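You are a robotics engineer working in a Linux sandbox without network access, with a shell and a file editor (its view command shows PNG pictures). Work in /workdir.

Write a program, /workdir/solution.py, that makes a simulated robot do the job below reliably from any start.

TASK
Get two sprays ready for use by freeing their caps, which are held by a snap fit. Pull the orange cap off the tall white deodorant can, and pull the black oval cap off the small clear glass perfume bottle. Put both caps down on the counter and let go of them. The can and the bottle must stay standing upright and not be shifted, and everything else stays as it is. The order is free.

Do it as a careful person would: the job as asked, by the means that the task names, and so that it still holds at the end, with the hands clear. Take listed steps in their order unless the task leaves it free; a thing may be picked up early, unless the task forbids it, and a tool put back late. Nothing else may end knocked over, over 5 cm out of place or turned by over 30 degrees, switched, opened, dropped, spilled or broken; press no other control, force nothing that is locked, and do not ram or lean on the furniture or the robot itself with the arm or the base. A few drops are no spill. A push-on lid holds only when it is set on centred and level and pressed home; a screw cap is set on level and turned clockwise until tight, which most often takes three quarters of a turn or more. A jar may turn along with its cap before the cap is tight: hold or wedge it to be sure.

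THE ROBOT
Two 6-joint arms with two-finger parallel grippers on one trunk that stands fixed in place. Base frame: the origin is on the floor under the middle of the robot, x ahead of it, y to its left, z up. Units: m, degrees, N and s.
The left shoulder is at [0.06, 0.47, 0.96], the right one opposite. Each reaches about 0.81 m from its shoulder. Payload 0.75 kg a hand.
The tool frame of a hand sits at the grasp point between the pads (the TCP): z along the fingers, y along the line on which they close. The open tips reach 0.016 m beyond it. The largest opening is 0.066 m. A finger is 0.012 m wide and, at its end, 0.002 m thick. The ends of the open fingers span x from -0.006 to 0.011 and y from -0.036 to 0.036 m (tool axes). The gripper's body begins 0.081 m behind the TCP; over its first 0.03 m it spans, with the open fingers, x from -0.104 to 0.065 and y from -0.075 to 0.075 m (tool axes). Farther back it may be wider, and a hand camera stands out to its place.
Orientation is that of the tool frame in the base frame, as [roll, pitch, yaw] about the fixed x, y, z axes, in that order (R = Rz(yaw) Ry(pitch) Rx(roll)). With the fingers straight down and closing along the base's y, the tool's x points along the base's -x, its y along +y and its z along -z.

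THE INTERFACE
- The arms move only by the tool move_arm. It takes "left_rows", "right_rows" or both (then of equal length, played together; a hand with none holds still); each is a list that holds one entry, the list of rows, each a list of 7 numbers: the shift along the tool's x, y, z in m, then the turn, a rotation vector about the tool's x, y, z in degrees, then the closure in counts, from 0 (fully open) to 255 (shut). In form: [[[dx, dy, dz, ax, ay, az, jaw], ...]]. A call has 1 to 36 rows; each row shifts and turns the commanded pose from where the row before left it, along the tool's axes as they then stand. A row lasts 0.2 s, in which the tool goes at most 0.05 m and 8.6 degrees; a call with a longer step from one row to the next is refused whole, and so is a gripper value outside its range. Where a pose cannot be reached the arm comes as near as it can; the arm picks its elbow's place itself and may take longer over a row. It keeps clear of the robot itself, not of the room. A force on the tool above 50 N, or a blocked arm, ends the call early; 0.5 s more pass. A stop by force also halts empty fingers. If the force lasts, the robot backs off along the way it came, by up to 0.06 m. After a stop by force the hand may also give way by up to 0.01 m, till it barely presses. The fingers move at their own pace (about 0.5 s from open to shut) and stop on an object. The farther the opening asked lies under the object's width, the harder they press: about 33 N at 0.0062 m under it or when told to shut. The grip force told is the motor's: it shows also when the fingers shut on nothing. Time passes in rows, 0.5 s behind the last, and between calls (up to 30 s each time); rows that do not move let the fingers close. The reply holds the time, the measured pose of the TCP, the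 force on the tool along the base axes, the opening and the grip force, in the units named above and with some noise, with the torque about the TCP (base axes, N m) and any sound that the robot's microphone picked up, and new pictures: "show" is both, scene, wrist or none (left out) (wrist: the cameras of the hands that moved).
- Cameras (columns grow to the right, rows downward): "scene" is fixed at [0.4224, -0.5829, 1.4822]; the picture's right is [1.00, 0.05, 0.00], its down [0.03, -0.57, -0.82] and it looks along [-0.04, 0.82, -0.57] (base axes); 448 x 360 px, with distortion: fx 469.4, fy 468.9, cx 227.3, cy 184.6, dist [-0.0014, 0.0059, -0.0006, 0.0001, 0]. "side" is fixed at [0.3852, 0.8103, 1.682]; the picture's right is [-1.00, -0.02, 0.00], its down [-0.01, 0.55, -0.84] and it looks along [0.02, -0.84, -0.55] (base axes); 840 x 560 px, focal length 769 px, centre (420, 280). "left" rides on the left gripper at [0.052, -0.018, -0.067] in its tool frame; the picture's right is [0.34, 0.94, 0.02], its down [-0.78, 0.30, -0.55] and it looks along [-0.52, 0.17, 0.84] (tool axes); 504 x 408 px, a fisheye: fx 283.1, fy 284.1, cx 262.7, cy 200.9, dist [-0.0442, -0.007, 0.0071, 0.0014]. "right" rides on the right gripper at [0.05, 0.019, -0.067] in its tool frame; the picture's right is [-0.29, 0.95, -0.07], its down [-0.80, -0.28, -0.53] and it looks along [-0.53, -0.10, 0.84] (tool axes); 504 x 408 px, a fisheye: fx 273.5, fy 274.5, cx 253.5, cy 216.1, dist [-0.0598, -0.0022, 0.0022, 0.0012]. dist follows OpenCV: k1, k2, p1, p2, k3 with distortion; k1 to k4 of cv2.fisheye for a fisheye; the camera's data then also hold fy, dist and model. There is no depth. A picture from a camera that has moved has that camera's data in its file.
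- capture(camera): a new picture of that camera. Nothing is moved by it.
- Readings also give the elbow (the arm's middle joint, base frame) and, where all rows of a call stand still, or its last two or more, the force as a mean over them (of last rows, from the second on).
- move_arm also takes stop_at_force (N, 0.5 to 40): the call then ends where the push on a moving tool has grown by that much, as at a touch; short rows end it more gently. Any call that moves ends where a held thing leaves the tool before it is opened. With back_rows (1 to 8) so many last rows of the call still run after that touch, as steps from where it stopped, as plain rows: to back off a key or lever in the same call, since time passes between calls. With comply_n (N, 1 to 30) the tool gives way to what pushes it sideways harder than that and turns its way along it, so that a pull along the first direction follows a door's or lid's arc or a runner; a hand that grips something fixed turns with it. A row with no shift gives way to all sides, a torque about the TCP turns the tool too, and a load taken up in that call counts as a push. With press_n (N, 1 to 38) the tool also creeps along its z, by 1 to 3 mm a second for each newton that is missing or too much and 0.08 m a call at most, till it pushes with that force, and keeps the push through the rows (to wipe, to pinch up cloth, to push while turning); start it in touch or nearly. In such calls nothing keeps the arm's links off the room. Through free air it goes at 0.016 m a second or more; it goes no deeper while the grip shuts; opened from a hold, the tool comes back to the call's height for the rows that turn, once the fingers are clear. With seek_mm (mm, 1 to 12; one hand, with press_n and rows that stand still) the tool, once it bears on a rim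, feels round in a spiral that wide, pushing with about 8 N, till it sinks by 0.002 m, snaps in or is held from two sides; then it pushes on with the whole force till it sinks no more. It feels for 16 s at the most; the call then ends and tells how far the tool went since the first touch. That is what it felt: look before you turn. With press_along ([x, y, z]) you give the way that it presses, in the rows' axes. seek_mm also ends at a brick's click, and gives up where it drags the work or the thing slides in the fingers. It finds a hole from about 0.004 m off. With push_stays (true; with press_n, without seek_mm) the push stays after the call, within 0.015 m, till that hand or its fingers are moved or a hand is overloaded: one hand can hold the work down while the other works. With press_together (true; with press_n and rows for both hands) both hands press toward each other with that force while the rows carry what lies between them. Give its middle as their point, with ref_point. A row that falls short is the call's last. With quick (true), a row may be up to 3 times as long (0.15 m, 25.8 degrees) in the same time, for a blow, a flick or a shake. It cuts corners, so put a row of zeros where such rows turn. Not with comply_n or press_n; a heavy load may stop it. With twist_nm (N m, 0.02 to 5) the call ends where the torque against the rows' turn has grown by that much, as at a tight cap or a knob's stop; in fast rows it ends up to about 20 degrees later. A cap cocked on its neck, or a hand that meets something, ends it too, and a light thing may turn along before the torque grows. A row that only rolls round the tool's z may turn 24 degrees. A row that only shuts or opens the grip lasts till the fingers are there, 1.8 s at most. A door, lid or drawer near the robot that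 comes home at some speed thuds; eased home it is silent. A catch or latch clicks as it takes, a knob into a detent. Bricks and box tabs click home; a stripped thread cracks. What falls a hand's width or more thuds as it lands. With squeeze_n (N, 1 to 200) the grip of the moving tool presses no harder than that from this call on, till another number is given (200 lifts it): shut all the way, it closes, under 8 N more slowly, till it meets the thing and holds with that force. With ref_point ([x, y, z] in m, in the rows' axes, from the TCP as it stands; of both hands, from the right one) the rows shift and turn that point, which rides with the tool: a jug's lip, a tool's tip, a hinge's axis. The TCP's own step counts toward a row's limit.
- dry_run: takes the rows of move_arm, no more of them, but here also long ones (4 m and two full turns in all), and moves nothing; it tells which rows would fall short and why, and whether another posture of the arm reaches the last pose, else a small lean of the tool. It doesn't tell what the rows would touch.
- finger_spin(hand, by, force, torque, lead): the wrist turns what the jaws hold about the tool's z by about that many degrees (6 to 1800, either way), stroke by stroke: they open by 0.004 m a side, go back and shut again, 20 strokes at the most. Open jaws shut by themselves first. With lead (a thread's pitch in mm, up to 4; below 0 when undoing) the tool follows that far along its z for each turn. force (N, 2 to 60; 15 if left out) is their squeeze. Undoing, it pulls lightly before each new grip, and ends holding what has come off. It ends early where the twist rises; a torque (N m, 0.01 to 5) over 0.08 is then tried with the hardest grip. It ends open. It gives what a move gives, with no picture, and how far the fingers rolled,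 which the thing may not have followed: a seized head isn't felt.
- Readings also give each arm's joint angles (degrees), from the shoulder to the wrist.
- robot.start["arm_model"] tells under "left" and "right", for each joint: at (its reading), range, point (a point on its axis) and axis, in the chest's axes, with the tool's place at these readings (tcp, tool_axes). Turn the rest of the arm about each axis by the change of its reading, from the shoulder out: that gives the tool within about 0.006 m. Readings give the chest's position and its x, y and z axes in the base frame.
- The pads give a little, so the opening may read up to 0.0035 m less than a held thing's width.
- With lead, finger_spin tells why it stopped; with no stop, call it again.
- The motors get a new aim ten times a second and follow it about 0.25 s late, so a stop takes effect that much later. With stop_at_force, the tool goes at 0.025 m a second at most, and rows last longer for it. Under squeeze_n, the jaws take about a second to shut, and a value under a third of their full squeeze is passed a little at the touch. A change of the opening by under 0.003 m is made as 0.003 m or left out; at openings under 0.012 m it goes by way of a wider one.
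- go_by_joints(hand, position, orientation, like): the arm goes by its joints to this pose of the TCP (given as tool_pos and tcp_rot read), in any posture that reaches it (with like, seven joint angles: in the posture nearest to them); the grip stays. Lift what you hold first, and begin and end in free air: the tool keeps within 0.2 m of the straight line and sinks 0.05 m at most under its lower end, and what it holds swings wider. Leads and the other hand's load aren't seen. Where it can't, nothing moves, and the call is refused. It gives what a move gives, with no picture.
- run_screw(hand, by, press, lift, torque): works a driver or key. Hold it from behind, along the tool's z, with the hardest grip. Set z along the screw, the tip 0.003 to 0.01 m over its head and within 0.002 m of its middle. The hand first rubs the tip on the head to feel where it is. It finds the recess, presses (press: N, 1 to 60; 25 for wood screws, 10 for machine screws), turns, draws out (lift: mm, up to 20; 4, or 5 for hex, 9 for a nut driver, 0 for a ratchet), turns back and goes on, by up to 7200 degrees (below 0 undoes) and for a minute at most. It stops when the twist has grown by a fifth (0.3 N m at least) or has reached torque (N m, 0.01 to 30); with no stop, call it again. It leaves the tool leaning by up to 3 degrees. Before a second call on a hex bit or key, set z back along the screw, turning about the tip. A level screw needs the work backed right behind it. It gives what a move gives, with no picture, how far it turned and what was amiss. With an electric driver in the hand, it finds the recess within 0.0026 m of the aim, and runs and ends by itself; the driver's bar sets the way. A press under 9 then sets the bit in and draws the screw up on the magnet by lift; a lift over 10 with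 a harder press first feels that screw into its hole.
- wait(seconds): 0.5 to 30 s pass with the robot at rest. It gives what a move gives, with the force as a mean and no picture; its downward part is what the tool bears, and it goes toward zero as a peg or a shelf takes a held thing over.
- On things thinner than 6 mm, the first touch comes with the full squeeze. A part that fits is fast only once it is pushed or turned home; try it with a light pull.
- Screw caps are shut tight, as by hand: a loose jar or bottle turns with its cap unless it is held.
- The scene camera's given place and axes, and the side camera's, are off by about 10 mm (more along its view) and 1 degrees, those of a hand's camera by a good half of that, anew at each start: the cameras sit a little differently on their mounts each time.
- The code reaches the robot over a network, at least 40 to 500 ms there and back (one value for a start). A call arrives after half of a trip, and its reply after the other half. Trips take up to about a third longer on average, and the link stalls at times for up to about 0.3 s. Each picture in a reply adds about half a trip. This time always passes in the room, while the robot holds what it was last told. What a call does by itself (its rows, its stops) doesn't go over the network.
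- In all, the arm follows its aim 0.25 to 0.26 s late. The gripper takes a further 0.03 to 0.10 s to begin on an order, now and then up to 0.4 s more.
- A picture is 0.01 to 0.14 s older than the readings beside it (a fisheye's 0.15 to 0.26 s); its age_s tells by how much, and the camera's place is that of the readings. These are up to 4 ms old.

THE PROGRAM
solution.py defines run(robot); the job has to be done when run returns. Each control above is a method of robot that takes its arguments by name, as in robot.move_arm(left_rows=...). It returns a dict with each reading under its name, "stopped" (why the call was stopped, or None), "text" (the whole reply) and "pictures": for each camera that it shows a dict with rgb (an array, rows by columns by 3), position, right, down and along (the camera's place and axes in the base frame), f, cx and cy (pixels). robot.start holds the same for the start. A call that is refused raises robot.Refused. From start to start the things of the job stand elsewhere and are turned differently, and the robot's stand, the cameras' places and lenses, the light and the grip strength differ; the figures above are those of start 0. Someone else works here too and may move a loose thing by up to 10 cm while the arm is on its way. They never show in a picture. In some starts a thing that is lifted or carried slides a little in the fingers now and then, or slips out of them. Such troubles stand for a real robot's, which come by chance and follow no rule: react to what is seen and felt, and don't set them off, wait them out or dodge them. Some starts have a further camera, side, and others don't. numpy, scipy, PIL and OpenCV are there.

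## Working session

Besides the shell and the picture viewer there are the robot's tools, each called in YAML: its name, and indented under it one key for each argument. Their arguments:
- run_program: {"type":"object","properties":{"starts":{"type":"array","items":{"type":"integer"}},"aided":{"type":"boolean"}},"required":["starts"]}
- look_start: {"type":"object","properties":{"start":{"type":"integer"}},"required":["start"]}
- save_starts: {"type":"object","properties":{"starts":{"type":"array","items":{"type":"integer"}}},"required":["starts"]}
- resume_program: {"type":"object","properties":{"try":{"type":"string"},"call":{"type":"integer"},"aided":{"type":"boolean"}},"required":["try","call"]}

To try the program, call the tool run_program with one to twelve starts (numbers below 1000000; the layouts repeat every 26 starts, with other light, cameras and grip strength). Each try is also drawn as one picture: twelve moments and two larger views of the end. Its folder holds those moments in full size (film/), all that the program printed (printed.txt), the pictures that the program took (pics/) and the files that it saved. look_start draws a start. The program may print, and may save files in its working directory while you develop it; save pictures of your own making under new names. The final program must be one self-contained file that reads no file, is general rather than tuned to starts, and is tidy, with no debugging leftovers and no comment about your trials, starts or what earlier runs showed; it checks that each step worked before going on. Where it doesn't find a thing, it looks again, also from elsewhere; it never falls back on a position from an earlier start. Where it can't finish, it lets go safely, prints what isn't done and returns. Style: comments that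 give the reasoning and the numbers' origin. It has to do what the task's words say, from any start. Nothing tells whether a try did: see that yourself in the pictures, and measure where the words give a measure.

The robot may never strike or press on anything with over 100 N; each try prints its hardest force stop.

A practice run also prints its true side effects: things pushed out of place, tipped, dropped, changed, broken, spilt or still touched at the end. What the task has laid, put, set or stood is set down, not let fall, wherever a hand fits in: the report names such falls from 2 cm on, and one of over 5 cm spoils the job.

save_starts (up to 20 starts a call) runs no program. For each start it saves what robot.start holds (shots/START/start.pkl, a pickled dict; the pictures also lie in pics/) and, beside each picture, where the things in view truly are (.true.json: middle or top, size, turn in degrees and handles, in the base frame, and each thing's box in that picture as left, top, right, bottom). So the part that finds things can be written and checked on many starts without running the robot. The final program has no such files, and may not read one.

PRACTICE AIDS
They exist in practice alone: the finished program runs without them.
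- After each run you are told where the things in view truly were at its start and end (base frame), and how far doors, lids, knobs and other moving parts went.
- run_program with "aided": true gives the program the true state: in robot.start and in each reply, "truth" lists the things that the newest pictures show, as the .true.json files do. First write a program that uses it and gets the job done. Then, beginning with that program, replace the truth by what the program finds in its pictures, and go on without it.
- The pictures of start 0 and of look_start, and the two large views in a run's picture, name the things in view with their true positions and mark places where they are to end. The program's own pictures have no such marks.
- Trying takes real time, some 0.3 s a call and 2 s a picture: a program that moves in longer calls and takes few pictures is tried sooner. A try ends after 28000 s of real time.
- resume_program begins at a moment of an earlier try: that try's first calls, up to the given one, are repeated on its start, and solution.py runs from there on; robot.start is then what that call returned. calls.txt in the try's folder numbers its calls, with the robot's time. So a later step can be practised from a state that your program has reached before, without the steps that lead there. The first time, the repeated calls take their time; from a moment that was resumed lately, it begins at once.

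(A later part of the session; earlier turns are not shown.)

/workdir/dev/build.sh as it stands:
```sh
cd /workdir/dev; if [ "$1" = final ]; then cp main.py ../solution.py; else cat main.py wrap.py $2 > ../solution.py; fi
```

```bash
cd /workdir; sed -n 860,1352p dev/main.py
```

```text
        raise Setback(f"the {hand} arm has no clear way")
    return route


def landings(grip):
    """Ways to set a pulled cap down: the hand's pitch, the TCP's height at the touch, a cost."""
    spray = grip.spray
    cap = spray.cap_shape + (spray.cap_middle - grip.height) * UP
    cap = cap @ pointing(grip.heading, grip.pitch) + [PAD_X, 0, grip.short]
    # Under 38 degrees of pitch the hand's camera would meet the counter. The squat cap
    # rights itself from that lean. The slim one stands up to 10 degrees; beyond that it
    # ends on its side, and the more gently the flatter it is laid.
    leans = np.arange(0, 91, 15) * DEG * spray.oval
    for pitch in np.unique(np.clip(grip.pitch + leans, 38 * DEG, 90 * DEG)):
        lean = pitch - grip.pitch
        yield (pitch, -(cap @ pointing(0, pitch)[2]).min(),
               (0.3 + 1.5 * np.cos(lean)) * (spray.oval and lean > 10.5 * DEG))


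def plan_put_down(world, hand, start, other_arm, opening, ways):
    """TCP and tool axes at which to leave a cap, and the joints above that spot.

    The cap goes level to over the spot and then straight down: by a short way over the
    counter, so that it would not end on the floor if it slipped.
    """
    tcp, held = world.tool(hand, start)
    x, y, way, radial = grid(world.MAP_X[::3], world.MAP_Y[::3], range(len(ways)), [0, 0.5, 1]).T
    pitch, height, cost = np.array(ways)[way.astype(int)].T
    spots = np.c_[x, y, world.counter + height]
    heading = np.arctan2(-held[0, 1], held[1, 1])
    axes = pointing(heading + radial * (world.heading(hand, spots) - heading), pitch)
    low, high = (world.joints(hand, p, axes) for p in (spots, np.c_[x, y, np.full(len(x), tcp[2])]))
    cost += (10 * norm((spots - tcp)[:, :2]) + 4 * crowding(world.on_map(world.free, spots), 0.09, 0.03)
             + crowding(low[:, 2], 50 * DEG, CROOK) + 0.3 * abs(high - start).max(1))
    for waiting in world.located - world.bare:
        cost += 2 * crowding(norm(spots - world.foot(waiting)), 0.2, 0)
    usable = np.flatnonzero(in_range(low) & in_range(high) & np.isfinite(cost))
    least, best = np.inf, None
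    tightest = min(0.012, clearance(world, world.balls(hand, start, opening, True), other_arm) - 0.002)
    for k in sorted(usable, key=lambda k: cost[k]):
        if cost[k] >= least:
            break
        middles, radii = world.balls(hand, subdivide([start, high[k], low[k]], 0.015), opening, True)
        room = np.minimum(world.gap(middles, radii), ball_gap((middles, radii), other_arm))
        total = (cost[k] + 3 * crowding(room, 0.04, tightest).mean()
                 + 4 * crowding(room[-1], 0.06, 0.02))
        if total < least:
            least, best = total, k
    if best is None:
        raise Setback("no bare patch of counter is in reach")
    return spots[best], axes[best], high[best]


# ---------------------------------------------------------------- moving

class Arms:
    """Drives the soft arms along joint waypoints, leading each joint by its expected lag."""

    def __init__(self, robot):
        self.robot = robot
        self.reply = robot.start
        self.heard = ""
        self.jaw = dict.fromkeys(SIDE, OPEN)
        self.command = {h: self.pose(h) for h in SIDE}
        self.adrift = set(SIDE)  # arms whose commanded pose is known only roughly
        self.direction = {h: np.zeros(6, int) for h in SIDE}
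        # What the lag model misses, learnt for each direction (0, 1, -1) and joint.
        self.trim = {h: np.zeros((3, 6)) for h in SIDE}

    def pose(self, hand):
        axes = Rotation.from_euler("xyz", self.reply[f"{hand}_tcp_rot"], degrees=True)
        return np.array(self.reply[f"{hand}_tool_pos"]), axes.as_matrix()

    def opening(self, hand):
        return self.reply[f"{hand}_opening"]

    def joints(self, hand):
        """Joint readings, mirrored to one convention and refined by the finer TCP reading."""
        q = np.delete(self.reply[f"{hand}_joint angles"], 2) * DEG
        q[[0, 3, 5]] *= -SIDE[hand]
        rate = link_rates(q)[2]
        miss = self.pose(hand)[0] - SHOULDER[hand] - links(q)[2]
        return q + rate @ np.linalg.solve(rate.T @ rate + 0.01 * np.eye(3), miss)

    def command_for(self, hand, q, push=0.0):
        """The pose to command so that the joints rest at q and push up with `push` newtons."""
        direction = self.direction[hand]
        lead = self.trim[hand][direction, range(6)] - lag(q, direction)
        strain = push * link_rates(q)[2][:, 2] / STIFFNESS
        strain[:3] /= max(1, abs(strain[1]) / MOST_STRAIN)  # beyond that, the wrist does the work
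        _, _, tcp, axes = links(q + lead + strain)
        return tcp + SHOULDER[hand], axes

    def relax(self, hand):
        """From now on aim mid-way in the joints' friction, where they push least on a held thing."""
        self.trim[hand][0] = self.trim[hand][self.direction[hand], range(6)]
        self.direction[hand][:] = 0

    def lean(self, pushes):
        """Let these hands stay where they are, each pushing up with so many newtons."""
        for hand in pushes:
            self.relax(hand)
        self.send({h: [self.command_for(h, self.joints(h), push)] for h, push in pushes.items()})

    def anchor(self, hand):
        """Rise a little to an absolute pose: rows count from the command, which can't be read."""
        tcp, axes = self.command_for(hand, raised(self.joints(hand), 0.02))
        self.reply = self.robot.go_by_joints(
            hand=hand, position=tcp.tolist(), like=self.reply[f"{hand}_joint angles"],
            orientation=Rotation.from_matrix(axes).as_euler("xyz", degrees=True).tolist())
        self.command[hand] = tcp, axes
        self.trim[hand][:] = 0
        self.adrift.discard(hand)

    def send(self, poses, **options):
        """Play lists of command poses, of one or both hands, and come to rest; False if stopped."""
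        rows = {h: [] for h in poses}
        for targets in zip(*poses.values()):
            steps = {h: (self.command[h][1].T @ (tcp - self.command[h][0]),
                         rotvec(self.command[h][1].T @ axes)) for h, (tcp, axes) in zip(poses, targets)}
            # A row may go 0.05 m and 8.6 degrees.
            parts = 1 + int(max(max(norm(s) / 0.045, norm(r) / (8 * DEG)) for s, r in steps.values()))
            for h, (shift, spin) in steps.items():
                rows[h] += [np.r_[rotmat(-spin * k / parts) @ shift / parts, spin / DEG / parts]
                            for k in range(parts)]
            self.command.update(zip(poses, targets))
        rows = {h: [r.tolist() + [self.jaw[h]] for r in rows[h] + [np.zeros(6)] * 2] for h in rows}
        for first in range(0, max(map(len, rows.values())), 36):
            self.reply = self.robot.move_arm(
                **{f"{h}_rows": [rows[h][first:first + 36]] for h in rows}, **options)
            self.heard += self.reply.get("heard") or ""
            if self.reply["stopped"]:
                if "now the measured" in self.reply["stopped"]:
                    self.command, self.adrift = {h: self.pose(h) for h in SIDE}, set(SIDE)
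                return False
        return True

    def follow(self, hand, waypoints, pace=0.03):
        """Go through joint waypoints by about `pace` metres a row.

        Friction alone can trip the force limit of a stretched arm, so after a stop the
        arm goes on more slowly, but only as long as it gets anywhere.
        """
        start = self.joints(hand)
        way = subdivide([start, *waypoints], pace)
        poses = []
        for here, there in zip(way, way[1:]):
            moving = abs(there - here) > 0.08 * DEG
            self.direction[hand][moving] = np.sign(there - here)[moving]
            poses.append(self.command_for(hand, there))
        if self.send({hand: poses}):
            return
        here, why = self.joints(hand), self.reply["stopped"]
        if "force" not in why or distance(start, here) < 0.003 or pace < 0.004:
            raise Setback(f"the {hand} arm was {why}")
        done = norm(way[:-1] - here).argmin()
        self.follow(hand, way[done + 1:], pace / 1.5)

    def settle(self, hand, goal, within):
        """Correct until the TCP is within these level (along, across) and upright distances."""
        for tries_left in range(5, -1, -1):
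            q = self.joints(hand)
            (_, _, tcp, axes), (_, _, goal_tcp, goal_axes) = links(q), links(goal)
            miss, closing = goal_tcp - tcp, goal_axes[:, 1]
            excess = abs(np.array([np.cross(closing, UP), closing, UP]) @ miss) / within
            if excess.max() < 1 or not tries_left:
                return excess.max()
            # Position counts far more than turn here; the damping spares a stretched elbow.
            _, _, shift_rate, turn_rate = link_rates(q)
            rate = np.c_[shift_rate, 0.04 * turn_rate]
            change = rate @ np.linalg.solve(rate.T @ rate + 0.03**2 * np.eye(6),
                                            np.r_[miss, 0.04 * rotvec(goal_axes @ axes.T)])
            direction = self.direction[hand]
            self.trim[hand][direction, range(6)] += (0.8 * change).clip(-0.7 * DEG, 0.7 * DEG)
            moving = abs(change) * norm(shift_rate) > 0.0007
            direction[moving] = np.sign(change[moving])
            self.send({hand: [self.command_for(hand, goal)]})

    def set_opening(self, hand, opening, **options):
        jaw = round(SHUT * float(np.clip(1 - opening / FULL_OPENING, 0, 1)))
        if options or jaw != self.jaw[hand]:
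            self.jaw[hand] = jaw
            self.send({hand: [self.command[hand]] * 2}, **options)


# ---------------------------------------------------------------- the job

# Where a hand looks over the counter from: x, y toward its own side, heading toward the
# middle and pitch in degrees. At LOOKOUT_Z the fingertips clear the can by 10 cm.
LOOKOUTS = ((0.33, 0.27, 35, 62), (0.33, 0.11, 10, 60), (0.43, 0.22, 55, 66),
            (0.30, 0.20, -15, 65), (0.42, 0.36, 75, 60), (0.28, 0.33, 20, 75))
LOOKOUT_Z = 1.21
# Forces in N at the motors. Push fits take up to 20 N, and the gears' friction as much again.
FIRST_PULL, PULL_RISE, PULL_STEPS = 9, 3, 14
PUSHES = (10, 22)  # the holder's: enough to steady the spray; more, and it slides down the can
TRIES = 5  # for each spray


class Job:
    def __init__(self, robot):
        self.robot = robot
        self.arms = Arms(robot)
        self.world = World()
        self.engaged = {}  # hand: the grip whose spray is between its fingers
        self.carried = {}  # hand: the spray whose loose cap it holds, and the ways to set that down
        self.finished = {}  # spray: whether its loose cap was then seen on the counter

    # -- looking

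    def arm_balls(self, hand):
        return self.world.balls(hand, self.arms.joints(hand), self.arms.opening(hand))

    def view(self, camera):
        """A new picture with the robot masked out; that of a hand also calibrates its arm."""
        view = View(self.robot.capture(camera=camera)["pictures"][camera])
        if camera in SIDE:
            world, opening = self.world, self.arms.opening(camera)
            view.hand, view.joints = camera, self.arms.joints(camera)
            if opening > FULL_OPENING - 0.0005 and world.mount[camera][2] < 0.9:
                mounts = world.mount[camera], fit_mount(view, *self.arms.pose(camera))
                world.mount[camera] = max(mounts, key=lambda mount: mount[2])
            world.see_room(view)
            tcp, axes = world.tool(camera, view.joints)
            finger = np.vstack([*FINGER_EDGES, [-0.03, 0.042, -0.07], [0.025, 0.07, -0.05]])
            finger[:, 1] -= (FULL_OPENING - opening) / 2
            for side in (1, -1):
                view.hide(tcp + finger * [1, side, 1] @ axes.T)
        for hand in SIDE.keys() - {camera}:
            view.hide_balls(*self.arm_balls(hand))
        return view

    def survey(self):
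        """Find the capped sprays and a cap that has just come off, from more sides if need be."""
        world = self.world
        sightings = {spray: [] for spray in SPRAYS if spray not in world.bare}
        loose = world.bare - self.finished.keys()
        views, agreed, lying = [], {}, {}
        for number, lookout in enumerate(LOOKOUTS):
            for hand in SIDE:
                self.go_to_lookout(hand, lookout)
            cameras = self.robot.start["pictures"] if number % 2 and sightings else SIDE
            for view in map(self.view, cameras):
                views.append(view)
                for spray, found in sightings.items():
                    # The box spans all of the counter that the arms can work on.
                    middle = np.array([0.5, 0, world.counter + spray.cap_middle])
                    found += [s for s in find_caps(view, spray, middle, np.array([0.25, 0.5, 0.04]), 3)
                              if s.match > 0.6]
            agreed = {spray: self.agreeing(found) for spray, found in sightings.items()}
            lying = {spray: world.find_loose_cap(spray, views) for spray in loose}
            if (number or not sightings) and all(agreed.values()) and all(lying.values()):
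                break
        self.finished.update(lying)
        for spray, group in agreed.items():
            if group:
                world.relocate(spray, group)
        if world.located and sightings:
            world.map_counter(views)

    @staticmethod
    def agreeing(sightings):
        """The hand cameras' part of the strongest group of sightings at one place."""
        groups = [[t for t in sightings if norm(t.middle - s.middle) < 0.04] for s in sightings]
        groups = [g for g in groups if len({id(s.view) for s in g}) > 1]
        best = max(groups, key=lambda g: sum(s.match - 0.55 for s in g), default=[])
        close = sorted((s for s in best if s.view.hand), key=lambda s: -s.match)
        return close if close and close[0].match > 0.72 else []

    def sight(self, spray, views):
        """Find the cap again; False if it doesn't show. Raises if it shows only elsewhere."""
        world = self.world
        expected = world.foot(spray) + spray.cap_middle * UP
        for span, count, enough in ((0.025, 1, 0.6), (0.14, 3, 0.8)):
            found = [s for view in views
                     for s in find_caps(view, spray, expected, np.array([span, span, 0.025]), count)[:1]]
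            if sum(s.match > enough and world.see_cap(spray, s) for s in found):
                return True
        if any(s.match > 0.8 for s in found):
            world.relocate(spray, [max(found, key=lambda s: s.match)])
            raise Setback(f"the {spray.name} is no longer where it was")
        return False

    def loose_sprays(self):
        """The capped sprays that no hand holds: someone may move them at any time."""
        busy = self.world.bare | {grip.spray for grip in self.engaged.values()}
        return [spray for spray in SPRAYS if spray in self.world.located - busy]

    # -- going places

    def travel(self, hand, goal, wary=False):
        """Go to these joints; if `wary`, look again before coming within 10 cm of a loose spray."""
        world, arms = self.world, self.arms
        if not in_range(goal, 4 * DEG):
            raise Setback(f"the {hand} arm does not reach")
        start = arms.joints(hand)
        route = plan_route(world, hand, start, goal, self.arm_balls(OTHER[hand]), arms.opening(hand))
        way = subdivide([start, *route], 0.025)[1:]
        near = [world.to_spray(*world.balls(hand, way), spray, 0.1).min(1) < 0.01
                for spray in self.loose_sprays() * wary]
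        for number, leg in enumerate(np.split(way, sorted({n.argmax() for n in near if n.any()}))):
            if number:
                views = [self.view(h) for h in SIDE if h not in self.engaged]
                for spray in self.loose_sprays():
                    self.sight(spray, views)
            if len(leg):
                arms.follow(hand, leg)

    def go_to_lookout(self, hand, lookout=LOOKOUTS[0]):
        x, y, heading, pitch = lookout
        goal = solve_joints(np.array([x, y * SIDE[hand], LOOKOUT_Z]) - SHOULDER[hand],
                            pointing(-heading * SIDE[hand] * DEG, pitch * DEG))
        if distance(self.arms.joints(hand), goal) > 0.04:
            self.travel(hand, goal)
        if hand in self.arms.adrift:
            self.arms.anchor(hand)
        self.arms.set_opening(hand, FULL_OPENING)

    def slide(self, grip, start, end):
        """Move slowly along a grip's way in, between two shares of the standoff."""
        way = [grip.joints(self.world, out) for out in np.linspace(start, end, 5)[1:]]
        if not in_range(np.array(way), 4 * DEG).all():
            raise Setback(f"the {grip.hand} arm does not reach")
        self.arms.follow(grip.hand, way, pace=0.012)
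        return way[-1]

    def line_up(self, grip, partner):
        """Bring the hand before the spray, sight the cap from two distances and refine the grip."""
        self.arms.set_opening(grip.hand, grip.opening(looking=True))
        self.travel(grip.hand, grip.joints(self.world, 1), wary=True)
        if not self.sight(grip.spray, [self.view(grip.hand)]):
            raise Setback(f"the {grip.hand} hand does not see the cap of the {grip.spray.name}")
        grip = refine(self.world, grip, partner)
        self.slide(grip, 1, NEAR)
        self.sight(grip.spray, [self.view(grip.hand)])
        return refine(self.world, grip, partner)

    def take(self, grip, start):
        """Go in, shut the fingers, and check by their opening what they hold."""
        arms, hand = self.arms, grip.hand
        arms.set_opening(hand, grip.opening())
        self.engaged[hand] = grip
        goal = self.slide(grip, start, 0)
        # Off to one side, the fingers would drag the spray; too high, they get the cap's taper.
        upright = 0.0015 if grip.pulling and not grip.spray.oval else 0.003
        if arms.settle(hand, goal, (0.003, 0.001, upright)) > 3:
            raise Setback(f"the {hand} hand does not get to its place at the {grip.spray.name}")
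        if grip.pulling:
            arms.lean({OTHER[hand]: -PUSHES[0]})
        arms.set_opening(hand, 0, squeeze_n=7)  # under 8 N the fingers close slowly
        arms.set_opening(hand, 0, squeeze_n=200)
        # The pads give by up to 3.5 mm, and a thin cap by about as much.
        if not -0.007 < arms.opening(hand) - grip.width < 0.002:
            raise Setback(f"the {hand} hand shut to {arms.opening(hand)} m at the {grip.spray.name}")

    def withdraw(self, hand):
        grip = self.engaged.pop(hand)
        self.arms.lean({hand: 0})
        self.arms.set_opening(hand, grip.opening())
        self.slide(grip, 0, 1)

    # -- the steps

    def pull(self, grip, lever):
        """Pull harder and harder until the cap pops; gives how far the pads slid up it.

        A tight cap is also levered sideways, in the sense of `lever` (1, -1, or 0 for not).
        """
        arms, puller, holder = self.arms, grip.hand, OTHER[grip.hand]
        gripped = {h: arms.joints(h) for h in SIDE}
        widths = {h: arms.opening(h) for h in SIDE}
        height = arms.pose(puller)[0][2]
        arms.relax(puller)
        arms.heard, slid, force = "", 0.0, FIRST_PULL
        for step in range(PULL_STEPS):
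            push = np.clip(0.6 * force + 3, *PUSHES)  # the holder's friction does the rest
            tcp, axes = arms.command_for(puller, raised(gripped[puller], slid), force)
            cant = lever * np.clip(2 * (step - 2), 0, 12) * DEG * np.cross(axes[:, 1], UP)
            arms.send({holder: [arms.command_for(holder, gripped[holder], -push)],
                       puller: [(tcp, rotmat(cant) @ axes)]})
            if "pop" in arms.heard:
                break
            # Pads that slide mostly catch again. Stop before they can reach the cap's dome,
            # some 16 mm above the lowest grip: from there they would fly off.
            slip = arms.pose(puller)[0][2] - height - slid
            slid += slip
            if (grip.height + slid + slip > max(grip.spray.pull_heights) + 0.016
                    or any(arms.opening(h) < widths[h] - 0.0035 for h in SIDE)):
                break
            force += PULL_RISE * (slip < 0.002)
        arms.lean({holder: -PUSHES[0], puller: 0})
        if "pop" not in arms.heard:
            raise Setback(f"the cap of the {grip.spray.name} has not popped; "
                          f"the fingers slid by {slid:.3f} m")
        return slid

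    def put_down(self, hand):
        """Set the carried cap on a bare patch of counter near by, and let go."""
        world, arms = self.world, self.arms
        spray, ways = self.carried[hand]
        width = arms.opening(hand)
        if width < 0.008:  # half of the slimmer cap
            del self.carried[hand]
            raise Setback(f"the cap of the {spray.name} has slipped out of the fingers")
        spot, axes, above = plan_put_down(world, hand, arms.joints(hand), self.arm_balls(OTHER[hand]),
                                          width, ways)
        arms.follow(hand, [above, world.joints(hand, spot + 0.02 * UP, axes)], pace=0.02)
        # The force reading is too rough for a touch: the counter is where the hand stops sinking.
        ground = arms.pose(hand)[0][2] - 0.02
        for rest in np.arange(0.012, -0.02, -0.003):
            arms.send({hand: [arms.command_for(hand, world.joints(hand, spot + rest * UP, axes))]})
            if arms.pose(hand)[0][2] - ground - rest > 0.003 + max(rest, 0) / 2:
                break
        arms.set_opening(hand, width + 0.005)  # by a hair first, so that the cap settles
        arms.set_opening(hand, width + 0.025)
        del self.carried[hand]
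        world.laid[spray] = spot
        arms.follow(hand, [world.joints(hand, spot - 0.03 * axes[:, 2] + 0.03 * UP, axes)], pace=0.012)

    def uncap(self, spray, tries_before):
        """Hold the spray with one hand, and pull and lift its cap off with the other."""
        world = self.world
        if spray not in world.located:
            raise Setback(f"the {spray.name} is not to be seen")
        hold, pull = plan_grips(world, spray)
        if tries_before % 2 and not spray.oval:  # a thin cap may bind where it is squeezed low down
            pull = replace(pull, height=pull.height + 0.008)
        # The puller takes its bearings first: later the dark holder stands behind the cap.
        self.go_to_lookout(hold.hand)
        pull = self.line_up(pull, hold)
        self.slide(pull, NEAR, 1)
        self.go_to_lookout(pull.hand)
        hold = self.line_up(refine(world, hold, pull), pull)
        self.take(hold, NEAR)
        pull = refine(world, pull, hold)
        self.arms.set_opening(pull.hand, pull.opening())
        self.travel(pull.hand, pull.joints(world, 1), wary=True)
        pull = refine(world, pull, hold)
        self.take(pull, 1)
        # Canted pads bite better on the round cap's taper; the oval one has straight faces.
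        slid = self.pull(pull, 0 if spray.oval else SIDE[pull.hand] * (-1) ** (tries_before // 2))
        del self.engaged[pull.hand]
        self.carried[pull.hand] = spray, list(landings(replace(pull, height=pull.height + slid)))
        world.bare.add(spray)
        q = self.arms.joints(pull.hand)
        risen = (links(q)[2] - links(pull.joints(world))[2])[2]
        self.arms.follow(pull.hand, [raised(q, max(0, LIFT - risen))], pace=0.008)

    def retire(self, hand):
        """Put down what the hand carries or let go of its spray, and lift it clear."""
        if hand in self.carried:
            self.put_down(hand)
        if hand in self.engaged:
            self.withdraw(hand)
        self.go_to_lookout(hand)

    def clear_hands(self):
        """Retire both hands, the holder last; one that is hemmed in tries again after the other."""
        hands = sorted(SIDE, key=lambda h: h in self.engaged and not self.engaged[h].pulling)
        for _ in range(2):
            hands = [h for h in hands if not any(self.attempt(self.retire, h) for _ in range(3))]
        return not hands

    def attempt(self, step, *args):
        """Run a step and tell whether it worked. A fit with nothing to go by raises ValueError."""
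        try:
            step(*args)
        except (Setback, self.robot.Refused, ValueError) as trouble:
            print(f"Setback: {trouble}.")
            return False
        return True

    def run(self):
        for hand in SIDE:
            view = View(self.robot.start["pictures"][hand])
            self.world.mount[hand] = fit_mount(view, *self.arms.pose(hand))
        self.attempt(self.survey)
        for tries_before, spray in itertools.product(range(TRIES), SPRAYS):
            if spray in self.world.bare:
                continue
            self.attempt(self.uncap, spray, tries_before)
            if not self.clear_hands():
                print("Not done: the hands are not clear.")
                break
            self.attempt(self.survey)
        for spray in SPRAYS:
            if spray not in self.world.bare:
                print(f"Not done: the cap is still on the {spray.name}.")
            elif not self.finished.get(spray):
                print(f"Not done: the cap of the {spray.name} is off, but not seen on the counter.")


def run(robot):
    Job(robot).run()
```

```bash
cd /workdir; cat dev/wrap.py; cat dev/show.sh; cat dev/pulls.sh; cat dev/ed.py; cat dev/res.sh
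```

```text
# ---- development wrapper
import pickle, time, traceback
np.set_printoptions(precision=1, suppress=True, linewidth=200)
class _Rec:
    def __init__(s, robot):
        s._r = robot; s.start = robot.start; s.Refused = robot.Refused; s.log = [("start", {}, robot.start)]; s.T = {}
    def __getattr__(s, name):
        def f(**kw):
            r = getattr(s._r, name)(**kw); s.log.append((name, kw, r))
            for t in r.get("truth", []): s.T[t["name"]] = t
            extra = [l for l in r["text"].split("\n") if not l.startswith(("left", "right", "chest", "clock", "picture"))]
            if extra and name != "capture": _say("   !!", len(s.log) - 1, " | ".join(extra)[:400])
            return r
        return f
_out = open("dbg.txt", "w")
def _say(*a): print(*a, file=_out, flush=True)
def _tr(job, spray):
    n = ("small perfume bottle", "black perfume cap") if spray.oval else ("deodorant can", "deodorant cap")
    return [(t["centre"], t.get("yaw"), t.get("tilt")) for t in (job.robot.T.get(k) for k in n) if t]
def _hook(cls, name, after):
    f = getattr(cls, name)
    def g(self, *a, **k):
        t = time.process_time()
        try: r = f(self, *a, **k)
        except Setback as e:
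            _say("  setback in", name, e); raise
        after(self, r, time.process_time() - t, *a); return r
    setattr(cls, name, g)
def _g(g): return f"{g.hand} head {(g.heading/DEG+180)%360-180:.0f} pitch {g.pitch/DEG:.0f} h {g.height} short {g.short} so {STANDOFFS.index(g.standoff)} w {g.width*1e3:.1f}"
def _n(o): return f"#{len(o.robot.log)-1}"
_pg = plan_grips
def plan_grips(w, sp):
    t = time.process_time(); a, b = _pg(w, sp); A, B = (w.balls(g.hand, g.joints(w), g.width) for g in (a, b))
    _say("plan", sp.name, "hold", _g(a), "| pull", _g(b), f"gaps {w.gap(*A,sp)*1e3:.0f} {w.gap(*B,sp)*1e3:.0f} {ball_gap(A,B)*1e3:.0f} {time.process_time()-t:.0f}s"); return a, b
_hook(Job, "survey", lambda s, r, t, *a: _say(_n(s), "survey", [(x.name, s.world.foot(x) * 1e3, round(s.world.yaw(x) / DEG)) for x in s.world.located], "mount", [round(float(m[2]), 2) for m in s.world.mount.values()], "off", s.world.x[:12] / DEG, s.world.x[12:18] * 1e3, f"{t:.1f}s"))
_hook(World, "see_cap", lambda s, r, t, sp, g: _say("    cap", sp.name[:4], g.view.hand, f"match {g.match:.2f}", "seen", g.middle * 1e3, f"{g.yaw/DEG%180:.0f}", "ok" if r else "REJECTED", "->", s.foot(sp) * 1e3, f"{s.yaw(sp)/DEG%180:.0f}"))
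_hook(Job, "sight", lambda s, r, t, sp, v: r or _say(_n(s), "sight FAILED", sp.name, [x.hand for x in v]))
_hook(Arms, "settle", lambda s, r, t, h, g, w: _say(_n(s), "settle", h, f"{r:.2f}", (links(s.joints(h))[2] - links(g)[2]) * 1e3, rotvec(links(s.joints(h))[3] @ links(g)[3].T) / DEG, "q", s.joints(h) / DEG, s.reply[h + "_force"]))
_hook(Job, "slide", lambda s, r, t, g, a, b, *c: b or _say(_n(s), "slid", g.hand, (links(s.arms.joints(g.hand))[2] - links(r)[2]) * 1e3))
_hook(Job, "take", lambda s, r, t, g, *a: _say(_n(s), "took", _g(g), s.arms.opening(g.hand), s.arms.reply[g.hand + "_grip_force"], _tr(s, g.spray)))
def _put(s, r, t, h):
    sp = list(s.world.laid)[-1]
    _say(_n(s), "put", s.world.laid[sp] * 1e3, np.array([x[2].get(h + "_tool_pos", [0] * 3)[2] for x in s.robot.log[-11:-1]]) * 1e3, _tr(s, sp))
_hook(Job, "put_down", _put)
_hook(Arms, "set_opening", lambda s, r, t, h, o: 0 < o < 0.066 and _say(_n(s), "opening", h, round(o, 4), s.opening(h)))
_hook(World, "find_loose_cap", lambda s, r, t, sp, v: _say("loose", sp.name, len(v), r, s.laid.get(sp, np.zeros(3)) * 1e3))
_pull = Job.pull
def _p(s, *a):
    n = len(s.robot.log); p0 = {h: s.arms.pose(h)[0] for h in SIDE}
    try: return _pull(s, *a)
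    finally:
        a = OTHER[a[0].hand], a[0].hand
        L = [r for _, _, r in s.robot.log[n:]]; r = L[max(len(L) - 2, 0)]
        _say("PULLED", s.engaged[a[1]].spray.name[:4], a[1], f"r {norm(links(s.arms.joints(a[1]))[2]):.2f} pitch {s.engaged[a[1]].pitch/DEG:.0f} ff", 9 + 3 * (len(L) - 2), s.arms.heard, "grip", r[a[1] + "_grip_force"], "open", L[0][a[1] + "_opening"], L[-1][a[1] + "_opening"], "holder drift", (s.arms.pose(a[0])[0] - p0[a[0]]) * 1e3)
        for k, (_, _, r) in enumerate(s.robot.log[n:]):
            if "left_force" in r: _say("    pull", n + k, *[f"{h[0]} {(np.array(r[h+'_tool_pos'])-p0[h])*1e3} F{np.array(r[h+'_force']).round()} {r[h+'_opening']}" for h in SIDE])
Job.pull = _p
_run = run
def run(robot):
    rec = _Rec(robot)
    try: _run(rec)
    except Exception:
        _say(traceback.format_exc()); print(traceback.format_exc()[-600:])
    finally:
        F = [(round(float(norm(np.array(r[h + "_force"])))), k) for k, (_, _, r) in enumerate(rec.log) for h in SIDE if h + "_force" in r]
        _say("max force read", max(F), "cpu", round(time.process_time()))
        pickle.dump(rec.log, open("log.pkl", "wb"))
def _save(s):
    w, a = s.world, s.arms
    pickle.dump(dict(x=w.x, P=w.covariance, mount=w.mount, free=w.free.astype("f2"), cl=w.to_clutter.astype("f2"), bare=[k.oval for k in w.bare], jaw=a.jaw, command=a.command, direction=a.direction, trim=a.trim,
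        engaged={h: (g.hand, g.spray.oval, g.pulling, tuple(g.standoff), g.heading, g.pitch, g.height, g.short) for h, g in s.engaged.items()}), open(f"state{len(s.robot.log)-1}.pkl", "wb"))
_hook(Job, "take", lambda s, *a: _save(s))
_hook(Job, "survey", lambda s, *a: s.world.free is not None and _save(s))
def _load(s, blob):
    import base64, zlib
    d = pickle.loads(zlib.decompress(base64.b64decode(blob))); w, a = s.world, s.arms; sp = lambda o: BOTTLE if o else CAN
    w.x, w.covariance, w.mount, w.free, w.to_clutter = d["x"], d["P"], d["mount"], d["free"].astype("f4"), d["cl"].astype("f4")
    w.located = set(SPRAYS); w.bare = set(map(sp, d["bare"])); a.jaw, a.command, a.direction, a.trim = d["jaw"], d["command"], d["direction"], d["trim"]
    s.engaged = {h: Grip(g[0], sp(g[1]), g[2], Standoff(*g[3]), *g[4:]) for h, g in d["engaged"].items()}
# usage: show.sh pattern run...
p="$1"; shift
for r in "$@"; do for d in /workdir/runs/$r; do echo "== $(basename $d)"; grep -E "$p" $d/dbg.txt | cut -c1-230; done; done
for d in /workdir/runs/$1; do grep -E "TRIAL|PULLED|    pull|Error|setback|stopped" $d/dbg.txt | sed -E 's/ +/ /g; s/\[ /[/g; s/holder drift.*//' | sed -E "s/^ pull ([0-9]+) l .[^F]* ([-0-9.]+) ?. F[^]]*. [0-9.]+ r/\1 \2/" | cut -c1-170; done
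s=open('/workdir/dev/main.py').read()
def rep(a,b):
    global s
    assert s.count(a)==1,(s.count(a),a)
    s=s.replace(a,b)
def span(a,z,b):
    global s
    assert s.count(a)==1,(s.count(a),a)
    i=s.index(a); j=s.index(z,i); s=s[:i]+b+s[j:]
def save(): open('/workdir/dev/main.py','w').write(s)
# usage: res.sh statefile experiment.py  -> solution.py with _BLOB
cd /workdir/dev; python3 -c "
import base64,zlib,sys
print('_BLOB=%r'%base64.b64encode(zlib.compress(open('$1','rb').read())).decode())" > blob.py; cat main.py wrap.py blob.py $2 > ../solution.py
```

```bash
cd /workdir; sh dev/build.sh dev; cp dev/main.py dev/main_v4.py; df -h /workdir | tail -1
```

```text
/dev/vda        252G  3.4G   78G   5% /
```

run_program:
  starts: [2091,2092,2093,2094,2095,2096,2097,2098]

```text
start 2091: the program ran to its end; ended at 220 s after 118 calls; force stops 0; side effects: none; picture: runs/045_start2091/film.png
truly, at the start (base frame, m): deodorant can middle [0.54, 0.008, 0.957], turned 76.0 degrees; small perfume bottle middle [0.462, -0.129, 0.894], turned -75.0 degrees; black perfume cap middle [0.462, -0.129, 0.941], turned -75.0 degrees; deodorant cap middle [0.54, 0.008, 1.059], turned 76.0 degrees
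truly, at the end (base frame, m): deodorant can middle [0.536, 0.011, 0.957], turned 76.0 degrees; small perfume bottle middle [0.465, -0.128, 0.894], turned -75.0 degrees; small perfume button middle [0.465, -0.128, 0.932], slid to -0.0 (shut 0.0, open 0.003); deodorant button middle [0.536, 0.011, 1.06], slid to -0.0 (shut 0.0, open 0.003); deodorant cap middle [0.525, -0.225, 0.88], turned 79.0 degrees; black perfume cap middle [0.432, -0.035, 0.885], turned -75.0 degrees; nail brush middle [0.626, 0.193, 0.88], turned -76.0 degrees
truly, parts that move: left vanity cupboard door turns from 0 (shut) to 108 (open) degrees: 0 at the start, 0 to 0 on the way, 0 at the end; top vanity drawer slides from 0 (shut) to 575 (open) mm: 0 at the start, 0 to 0 on the way, 0 at the end; small perfume button slides from 0 (shut) to 3 (open) mm: -0 at the start, -0 to -0 on the way, -0 at the end; mirror light button slides from 0 (shut) to 3 (open) mm: -0 at the start, -0 to -0 on the way, -0 at the end; deodorant button slides from 0 (shut) to 3 (open) mm: -0 at the start, -0 to -0 on the way, -0 at the end

start 2092: the program ran to its end; ended at 252 s after 114 calls; force stops 0; side effects: none; picture: runs/045_start2092/film.png
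truly, at the start (base frame, m): deodorant can middle [0.484, 0.258, 0.962], turned -142.0 degrees; small perfume bottle middle [0.428, -0.111, 0.898], turned -83.0 degrees; black perfume cap middle [0.428, -0.111, 0.945], turned -83.0 degrees
truly, at the end (base frame, m): deodorant can middle [0.484, 0.258, 0.962], turned -142.0 degrees; small perfume bottle middle [0.429, -0.112, 0.898], turned -83.0 degrees; deodorant cap middle [0.484, 0.258, 1.064], turned -142.0 degrees; small perfume button middle [0.429, -0.112, 0.937], slid to -0.0 (shut 0.0, open 0.003); black perfume cap middle [0.499, -0.033, 0.89], turned -83.0 degrees; hairbrush middle [0.602, -0.09, 0.887], turned -126.0 degrees; nail brush middle [0.591, 0.267, 0.884], turned -26.0 degrees
truly, parts that move: left vanity cupboard door turns from 0 (shut) to 108 (open) degrees: 0 at the start, 0 to 0 on the way, 0 at the end; top vanity drawer slides from 0 (shut) to 575 (open) mm: 0 at the start, 0 to 0 on the way, 0 at the end; toothbrush button slides from 0 (shut) to 2 (open) mm: -0 at the start, -0 to -0 on the way, -0 at the end; small perfume button slides from 0 (shut) to 3 (open) mm: -0 at the start, -0 to -0 on the way, -0 at the end
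Setback: the two hands cannot both get at the deodorant can where it stands.
Setback: the two hands cannot both get at the deodorant can where it stands.
Setback: the two hands cannot both get at the deodorant can where it stands.
Setback: the two hands cannot both get at the deodorant can where it stands.
Setback: the two hands cannot both get at the deodorant can where it stands.
Not done: the cap is still on the deodorant can.

start 2093: the program ran to its end; ended at 379 s after 201 calls; force stops 1, the hardest at 50 N; side effects: none; picture: runs/045_start2093/film.png
truly, at the start (base frame, m): deodorant can middle [0.386, -0.021, 0.947], turned -89.0 degrees; small perfume bottle middle [0.458, -0.171, 0.883], turned -84.0 degrees; deodorant cap middle [0.386, -0.021, 1.049], turned -89.0 degrees; black perfume cap middle [0.458, -0.171, 0.93], turned -84.0 degrees; hairbrush middle [0.6, -0.108, 0.872], turned -140.0 degrees; yellow sponge middle [0.605, -0.35, 0.865]
truly, at the end (base frame, m): deodorant can middle [0.387, -0.021, 0.947], turned -89.0 degrees; small perfume bottle middle [0.46, -0.172, 0.883], turned -82.0 degrees; deodorant button middle [0.387, -0.021, 1.05], slid to -0.0 (shut 0.0, open 0.003); small perfume button middle [0.46, -0.172, 0.922], slid to -0.0 (shut 0.0, open 0.003)
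truly, parts that move: top vanity drawer slides from 0 (shut) to 575 (open) mm: 0 at the start, 0 to 0 on the way, 0 at the end; dryer switch slides from 0 (shut) to 16 (open) mm: -0 at the start, -0 to -0 on the way, -0 at the end; second vanity drawer slides from 0 (shut) to 575 (open) mm: 0 at the start, 0 to 0 on the way, 0 at the end; toothbrush button slides from 0 (shut) to 2 (open) mm: -0 at the start, -0 to -0 on the way, -0 at the end; third vanity drawer slides from 0 (shut) to 575 (open) mm: 0 at the start, 0 to 0 on the way, 0 at the end; deodorant button slides from 0 (shut) to 3 (open) mm: -0 at the start, -0 to -0 on the way, -0 at the end; left vanity cupboard door turns from 0 (shut) to 108 (open) degrees: 0 at the start, 0 to 0 on the way, 0 at the end; small perfume button slides from 0 (shut) to 3 (open) mm: -0 at the start, -0 to -0 on the way, -0 at the end
Setback: the left arm has no clear way.
Setback: the left arm has no clear way.
Setback: the left arm has no clear way.
Setback: the left arm has no clear way.

start 2094: the program ran to its end; ended at 233 s after 120 calls; force stops 0; side effects: none; picture: runs/045_start2094/film.png
truly, at the start (base frame, m): deodorant can middle [0.524, 0.121, 0.951], turned 163.0 degrees; small perfume bottle middle [0.477, -0.178, 0.887], turned -85.0 degrees; black perfume cap middle [0.477, -0.178, 0.934], turned -85.0 degrees; deodorant cap middle [0.524, 0.121, 1.053], turned 163.0 degrees
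truly, at the end (base frame, m): deodorant can middle [0.525, 0.121, 0.951], turned 163.0 degrees; small perfume bottle middle [0.477, -0.178, 0.887], turned -85.0 degrees; deodorant button middle [0.525, 0.121, 1.054], slid to -0.0 (shut 0.0, open 0.003); small perfume button middle [0.477, -0.178, 0.926], slid to -0.0 (shut 0.0, open 0.003); deodorant cap middle [0.518, 0.235, 0.874], turned 163.0 degrees; black perfume cap middle [0.451, -0.079, 0.865], turned -161.0 degrees
truly, parts that move: top vanity drawer slides from 0 (shut) to 575 (open) mm: 0 at the start, 0 to 0 on the way, 0 at the end; left vanity cupboard door turns from 0 (shut) to 108 (open) degrees: 0 at the start, 0 to 0 on the way, 0 at the end; mirror light button slides from 0 (shut) to 3 (open) mm: -0 at the start, -0 to -0 on the way, -0 at the end; small perfume button slides from 0 (shut) to 3 (open) mm: -0 at the start, -0 to -0 on the way, -0 at the end; dryer switch slides from 0 (shut) to 16 (open) mm: -0 at the start, -0 to -0 on the way, -0 at the end; toothbrush button slides from 0 (shut) to 2 (open) mm: -0 at the start, -0 to -0 on the way, -0 at the end; second vanity drawer slides from 0 (shut) to 575 (open) mm: 0 at the start, 0 to 0 on the way, 0 at the end; third vanity drawer slides from 0 (shut) to 575 (open) mm: 0 at the start, 0 to 0 on the way, 0 at the end

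start 2095: the program ran to its end; ended at 242 s after 130 calls; force stops 0; side effects: none; picture: runs/045_start2095/film.png
truly, at the start (base frame, m): deodorant can middle [0.432, -0.012, 0.951], turned -176.0 degrees; small perfume bottle middle [0.434, -0.094, 0.887], turned -85.0 degrees; deodorant cap middle [0.432, -0.012, 1.053], turned -176.0 degrees; black perfume cap middle [0.434, -0.094, 0.934], turned -85.0 degrees; hairbrush middle [0.579, -0.012, 0.876], turned -51.0 degrees
truly, at the end (base frame, m): deodorant can middle [0.43, -0.011, 0.951], turned -176.0 degrees; small perfume bottle middle [0.437, -0.097, 0.887], turned -84.0 degrees; deodorant button middle [0.43, -0.011, 1.054], slid to -0.0 (shut 0.0, open 0.003); small perfume button middle [0.437, -0.097, 0.926], slid to -0.0 (shut 0.0, open 0.003); deodorant cap middle [0.433, -0.202, 0.874], turned -179.0 degrees; black perfume cap middle [0.351, -0.057, 0.879], turned -70.0 degrees; nail brush middle [0.579, 0.23, 0.873], turned -91.0 degrees; yellow sponge middle [0.612, -0.239, 0.869]
truly, parts that move: left vanity cupboard door turns from 0 (shut) to 108 (open) degrees: 0 at the start, 0 to 0 on the way, 0 at the end; toothbrush button slides from 0 (shut) to 2 (open) mm: -0 at the start, -0 to -0 on the way, -0 at the end; small perfume button slides from 0 (shut) to 3 (open) mm: -0 at the start, -0 to -0 on the way, -0 at the end; top vanity drawer slides from 0 (shut) to 575 (open) mm: 0 at the start, 0 to 0 on the way, 0 at the end; deodorant button slides from 0 (shut) to 3 (open) mm: -0 at the start, -0 to -0 on the way, -0 at the end

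start 2096: the program ran to its end; ended at 658 s after 280 calls; force stops 0; side effects: none; picture: runs/045_start2096/film.png
truly, at the start (base frame, m): deodorant can middle [0.389, 0.108, 0.961], turned 67.0 degrees; small perfume bottle middle [0.511, -0.193, 0.898], turned -87.0 degrees; deodorant cap middle [0.389, 0.108, 1.063], turned 67.0 degrees; black perfume cap middle [0.511, -0.193, 0.945], turned -87.0 degrees
truly, at the end (base frame, m): deodorant can middle [0.389, 0.109, 0.961], turned 66.0 degrees; small perfume bottle middle [0.513, -0.194, 0.898], turned -88.0 degrees; deodorant button middle [0.389, 0.109, 1.064], slid to -0.0 (shut 0.0, open 0.003); small perfume button middle [0.513, -0.194, 0.936], slid to -0.0 (shut 0.0, open 0.003); black perfume cap middle [0.443, -0.158, 0.876], turned -12.0 degrees
truly, parts that move: top vanity drawer slides from 0 (shut) to 575 (open) mm: 0 at the start, 0 to 0 on the way, 0 at the end; toothbrush button slides from 0 (shut) to 2 (open) mm: -0 at the start, -0 to -0 on the way, -0 at the end; left vanity cupboard door turns from 0 (shut) to 108 (open) degrees: 0 at the start, 0 to 0 on the way, 0 at the end; small perfume button slides from 0 (shut) to 3 (open) mm: -0 at the start, -0 to -0 on the way, -0 at the end; dryer switch slides from 0 (shut) to 16 (open) mm: -0 at the start, -0 to -0 on the way, -0 at the end; second vanity drawer slides from 0 (shut) to 575 (open) mm: 0 at the start, 0 to 0 on the way, 0 at the end; deodorant button slides from 0 (shut) to 3 (open) mm: -0 at the start, -0 to -0 on the way, -0 at the end
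Setback: the cap of the deodorant can has not popped; the fingers slid by 0.013 m.
Setback: the cap of the deodorant can has not popped; the fingers slid by 0.005 m.
Setback: the right hand does not see the cap of the deodorant can.
Setback: the right hand does not see the cap of the deodorant can.
Setback: the right hand does not see the cap of the deodorant can.
Not done: the cap is still on the deodorant can.

start 2097: the program ran to its end; ended at 243 s after 118 calls; force stops 0; side effects: none; picture: runs/045_start2097/film.png
truly, at the start (base frame, m): deodorant can middle [0.462, 0.112, 0.954], turned 71.0 degrees; small perfume bottle middle [0.517, -0.19, 0.89], turned -86.0 degrees; deodorant cap middle [0.462, 0.112, 1.056], turned 71.0 degrees; black perfume cap middle [0.517, -0.19, 0.937], turned -86.0 degrees
truly, at the end (base frame, m): deodorant can middle [0.463, 0.112, 0.954], turned 72.0 degrees; small perfume bottle middle [0.517, -0.191, 0.89], turned -86.0 degrees; deodorant button middle [0.463, 0.112, 1.057], slid to -0.0 (shut 0.0, open 0.003); small perfume button middle [0.517, -0.191, 0.929], slid to -0.0 (shut 0.0, open 0.003); deodorant cap middle [0.501, 0.238, 0.877], turned 72.0 degrees; black perfume cap middle [0.51, -0.083, 0.868], turned 148.0 degrees
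truly, parts that move: top vanity drawer slides from 0 (shut) to 575 (open) mm: 0 at the start, 0 to 0 on the way, 0 at the end; toothbrush button slides from 0 (shut) to 2 (open) mm: -0 at the start, -0 to -0 on the way, -0 at the end; left vanity cupboard door turns from 0 (shut) to 108 (open) degrees: 0 at the start, 0 to 0 on the way, 0 at the end; mirror light button slides from 0 (shut) to 3 (open) mm: -0 at the start, -0 to -0 on the way, -0 at the end; small perfume button slides from 0 (shut) to 3 (open) mm: -0 at the start, -0 to -0 on the way, -0 at the end; second vanity drawer slides from 0 (shut) to 575 (open) mm: 0 at the start, 0 to 0 on the way, 0 at the end; deodorant button slides from 0 (shut) to 3 (open) mm: -0 at the start, -0 to -0 on the way, -0 at the end

start 2098: the program ran to its end; ended at 310 s after 175 calls; force stops 0; side effects: none; picture: runs/045_start2098/film.png
truly, at the start (base frame, m): deodorant can middle [0.495, -0.021, 0.962], turned -60.0 degrees; small perfume bottle middle [0.505, -0.087, 0.898], turned -103.0 degrees; deodorant cap middle [0.495, -0.021, 1.064], turned -60.0 degrees; black perfume cap middle [0.505, -0.087, 0.945], turned -103.0 degrees
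truly, at the end (base frame, m): deodorant can middle [0.497, -0.019, 0.962], turned -59.0 degrees; small perfume bottle middle [0.51, -0.091, 0.898], turned -105.0 degrees; deodorant button middle [0.497, -0.019, 1.065], slid to -0.0 (shut 0.0, open 0.003); black perfume cap middle [0.51, -0.091, 0.945], turned -105.0 degrees; deodorant cap middle [0.466, -0.19, 0.885], turned -61.0 degrees
truly, parts that move: mirror light button slides from 0 (shut) to 3 (open) mm: -0 at the start, -0 to -0 on the way, -0 at the end; left vanity cupboard door turns from 0 (shut) to 108 (open) degrees: 0 at the start, 0 to 0 on the way, 0 at the end; toothbrush button slides from 0 (shut) to 2 (open) mm: -0 at the start, -0 to -0 on the way, -0 at the end; top vanity drawer slides from 0 (shut) to 575 (open) mm: 0 at the start, 0 to 0 on the way, 0 at the end; deodorant button slides from 0 (shut) to 3 (open) mm: -0 at the start, -0 to -0 on the way, -0 at the end
Setback: the cap of the perfume bottle has not popped; the fingers slid by 0.005 m.
Setback: the two hands cannot both get at the perfume bottle where it stands.
Setback: the two hands cannot both get at the perfume bottle where it stands.
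Setback: the two hands cannot both get at the perfume bottle where it stands.
Setback: the two hands cannot both get at the perfume bottle where it stands.
Not done: the cap is still on the perfume bottle.
```

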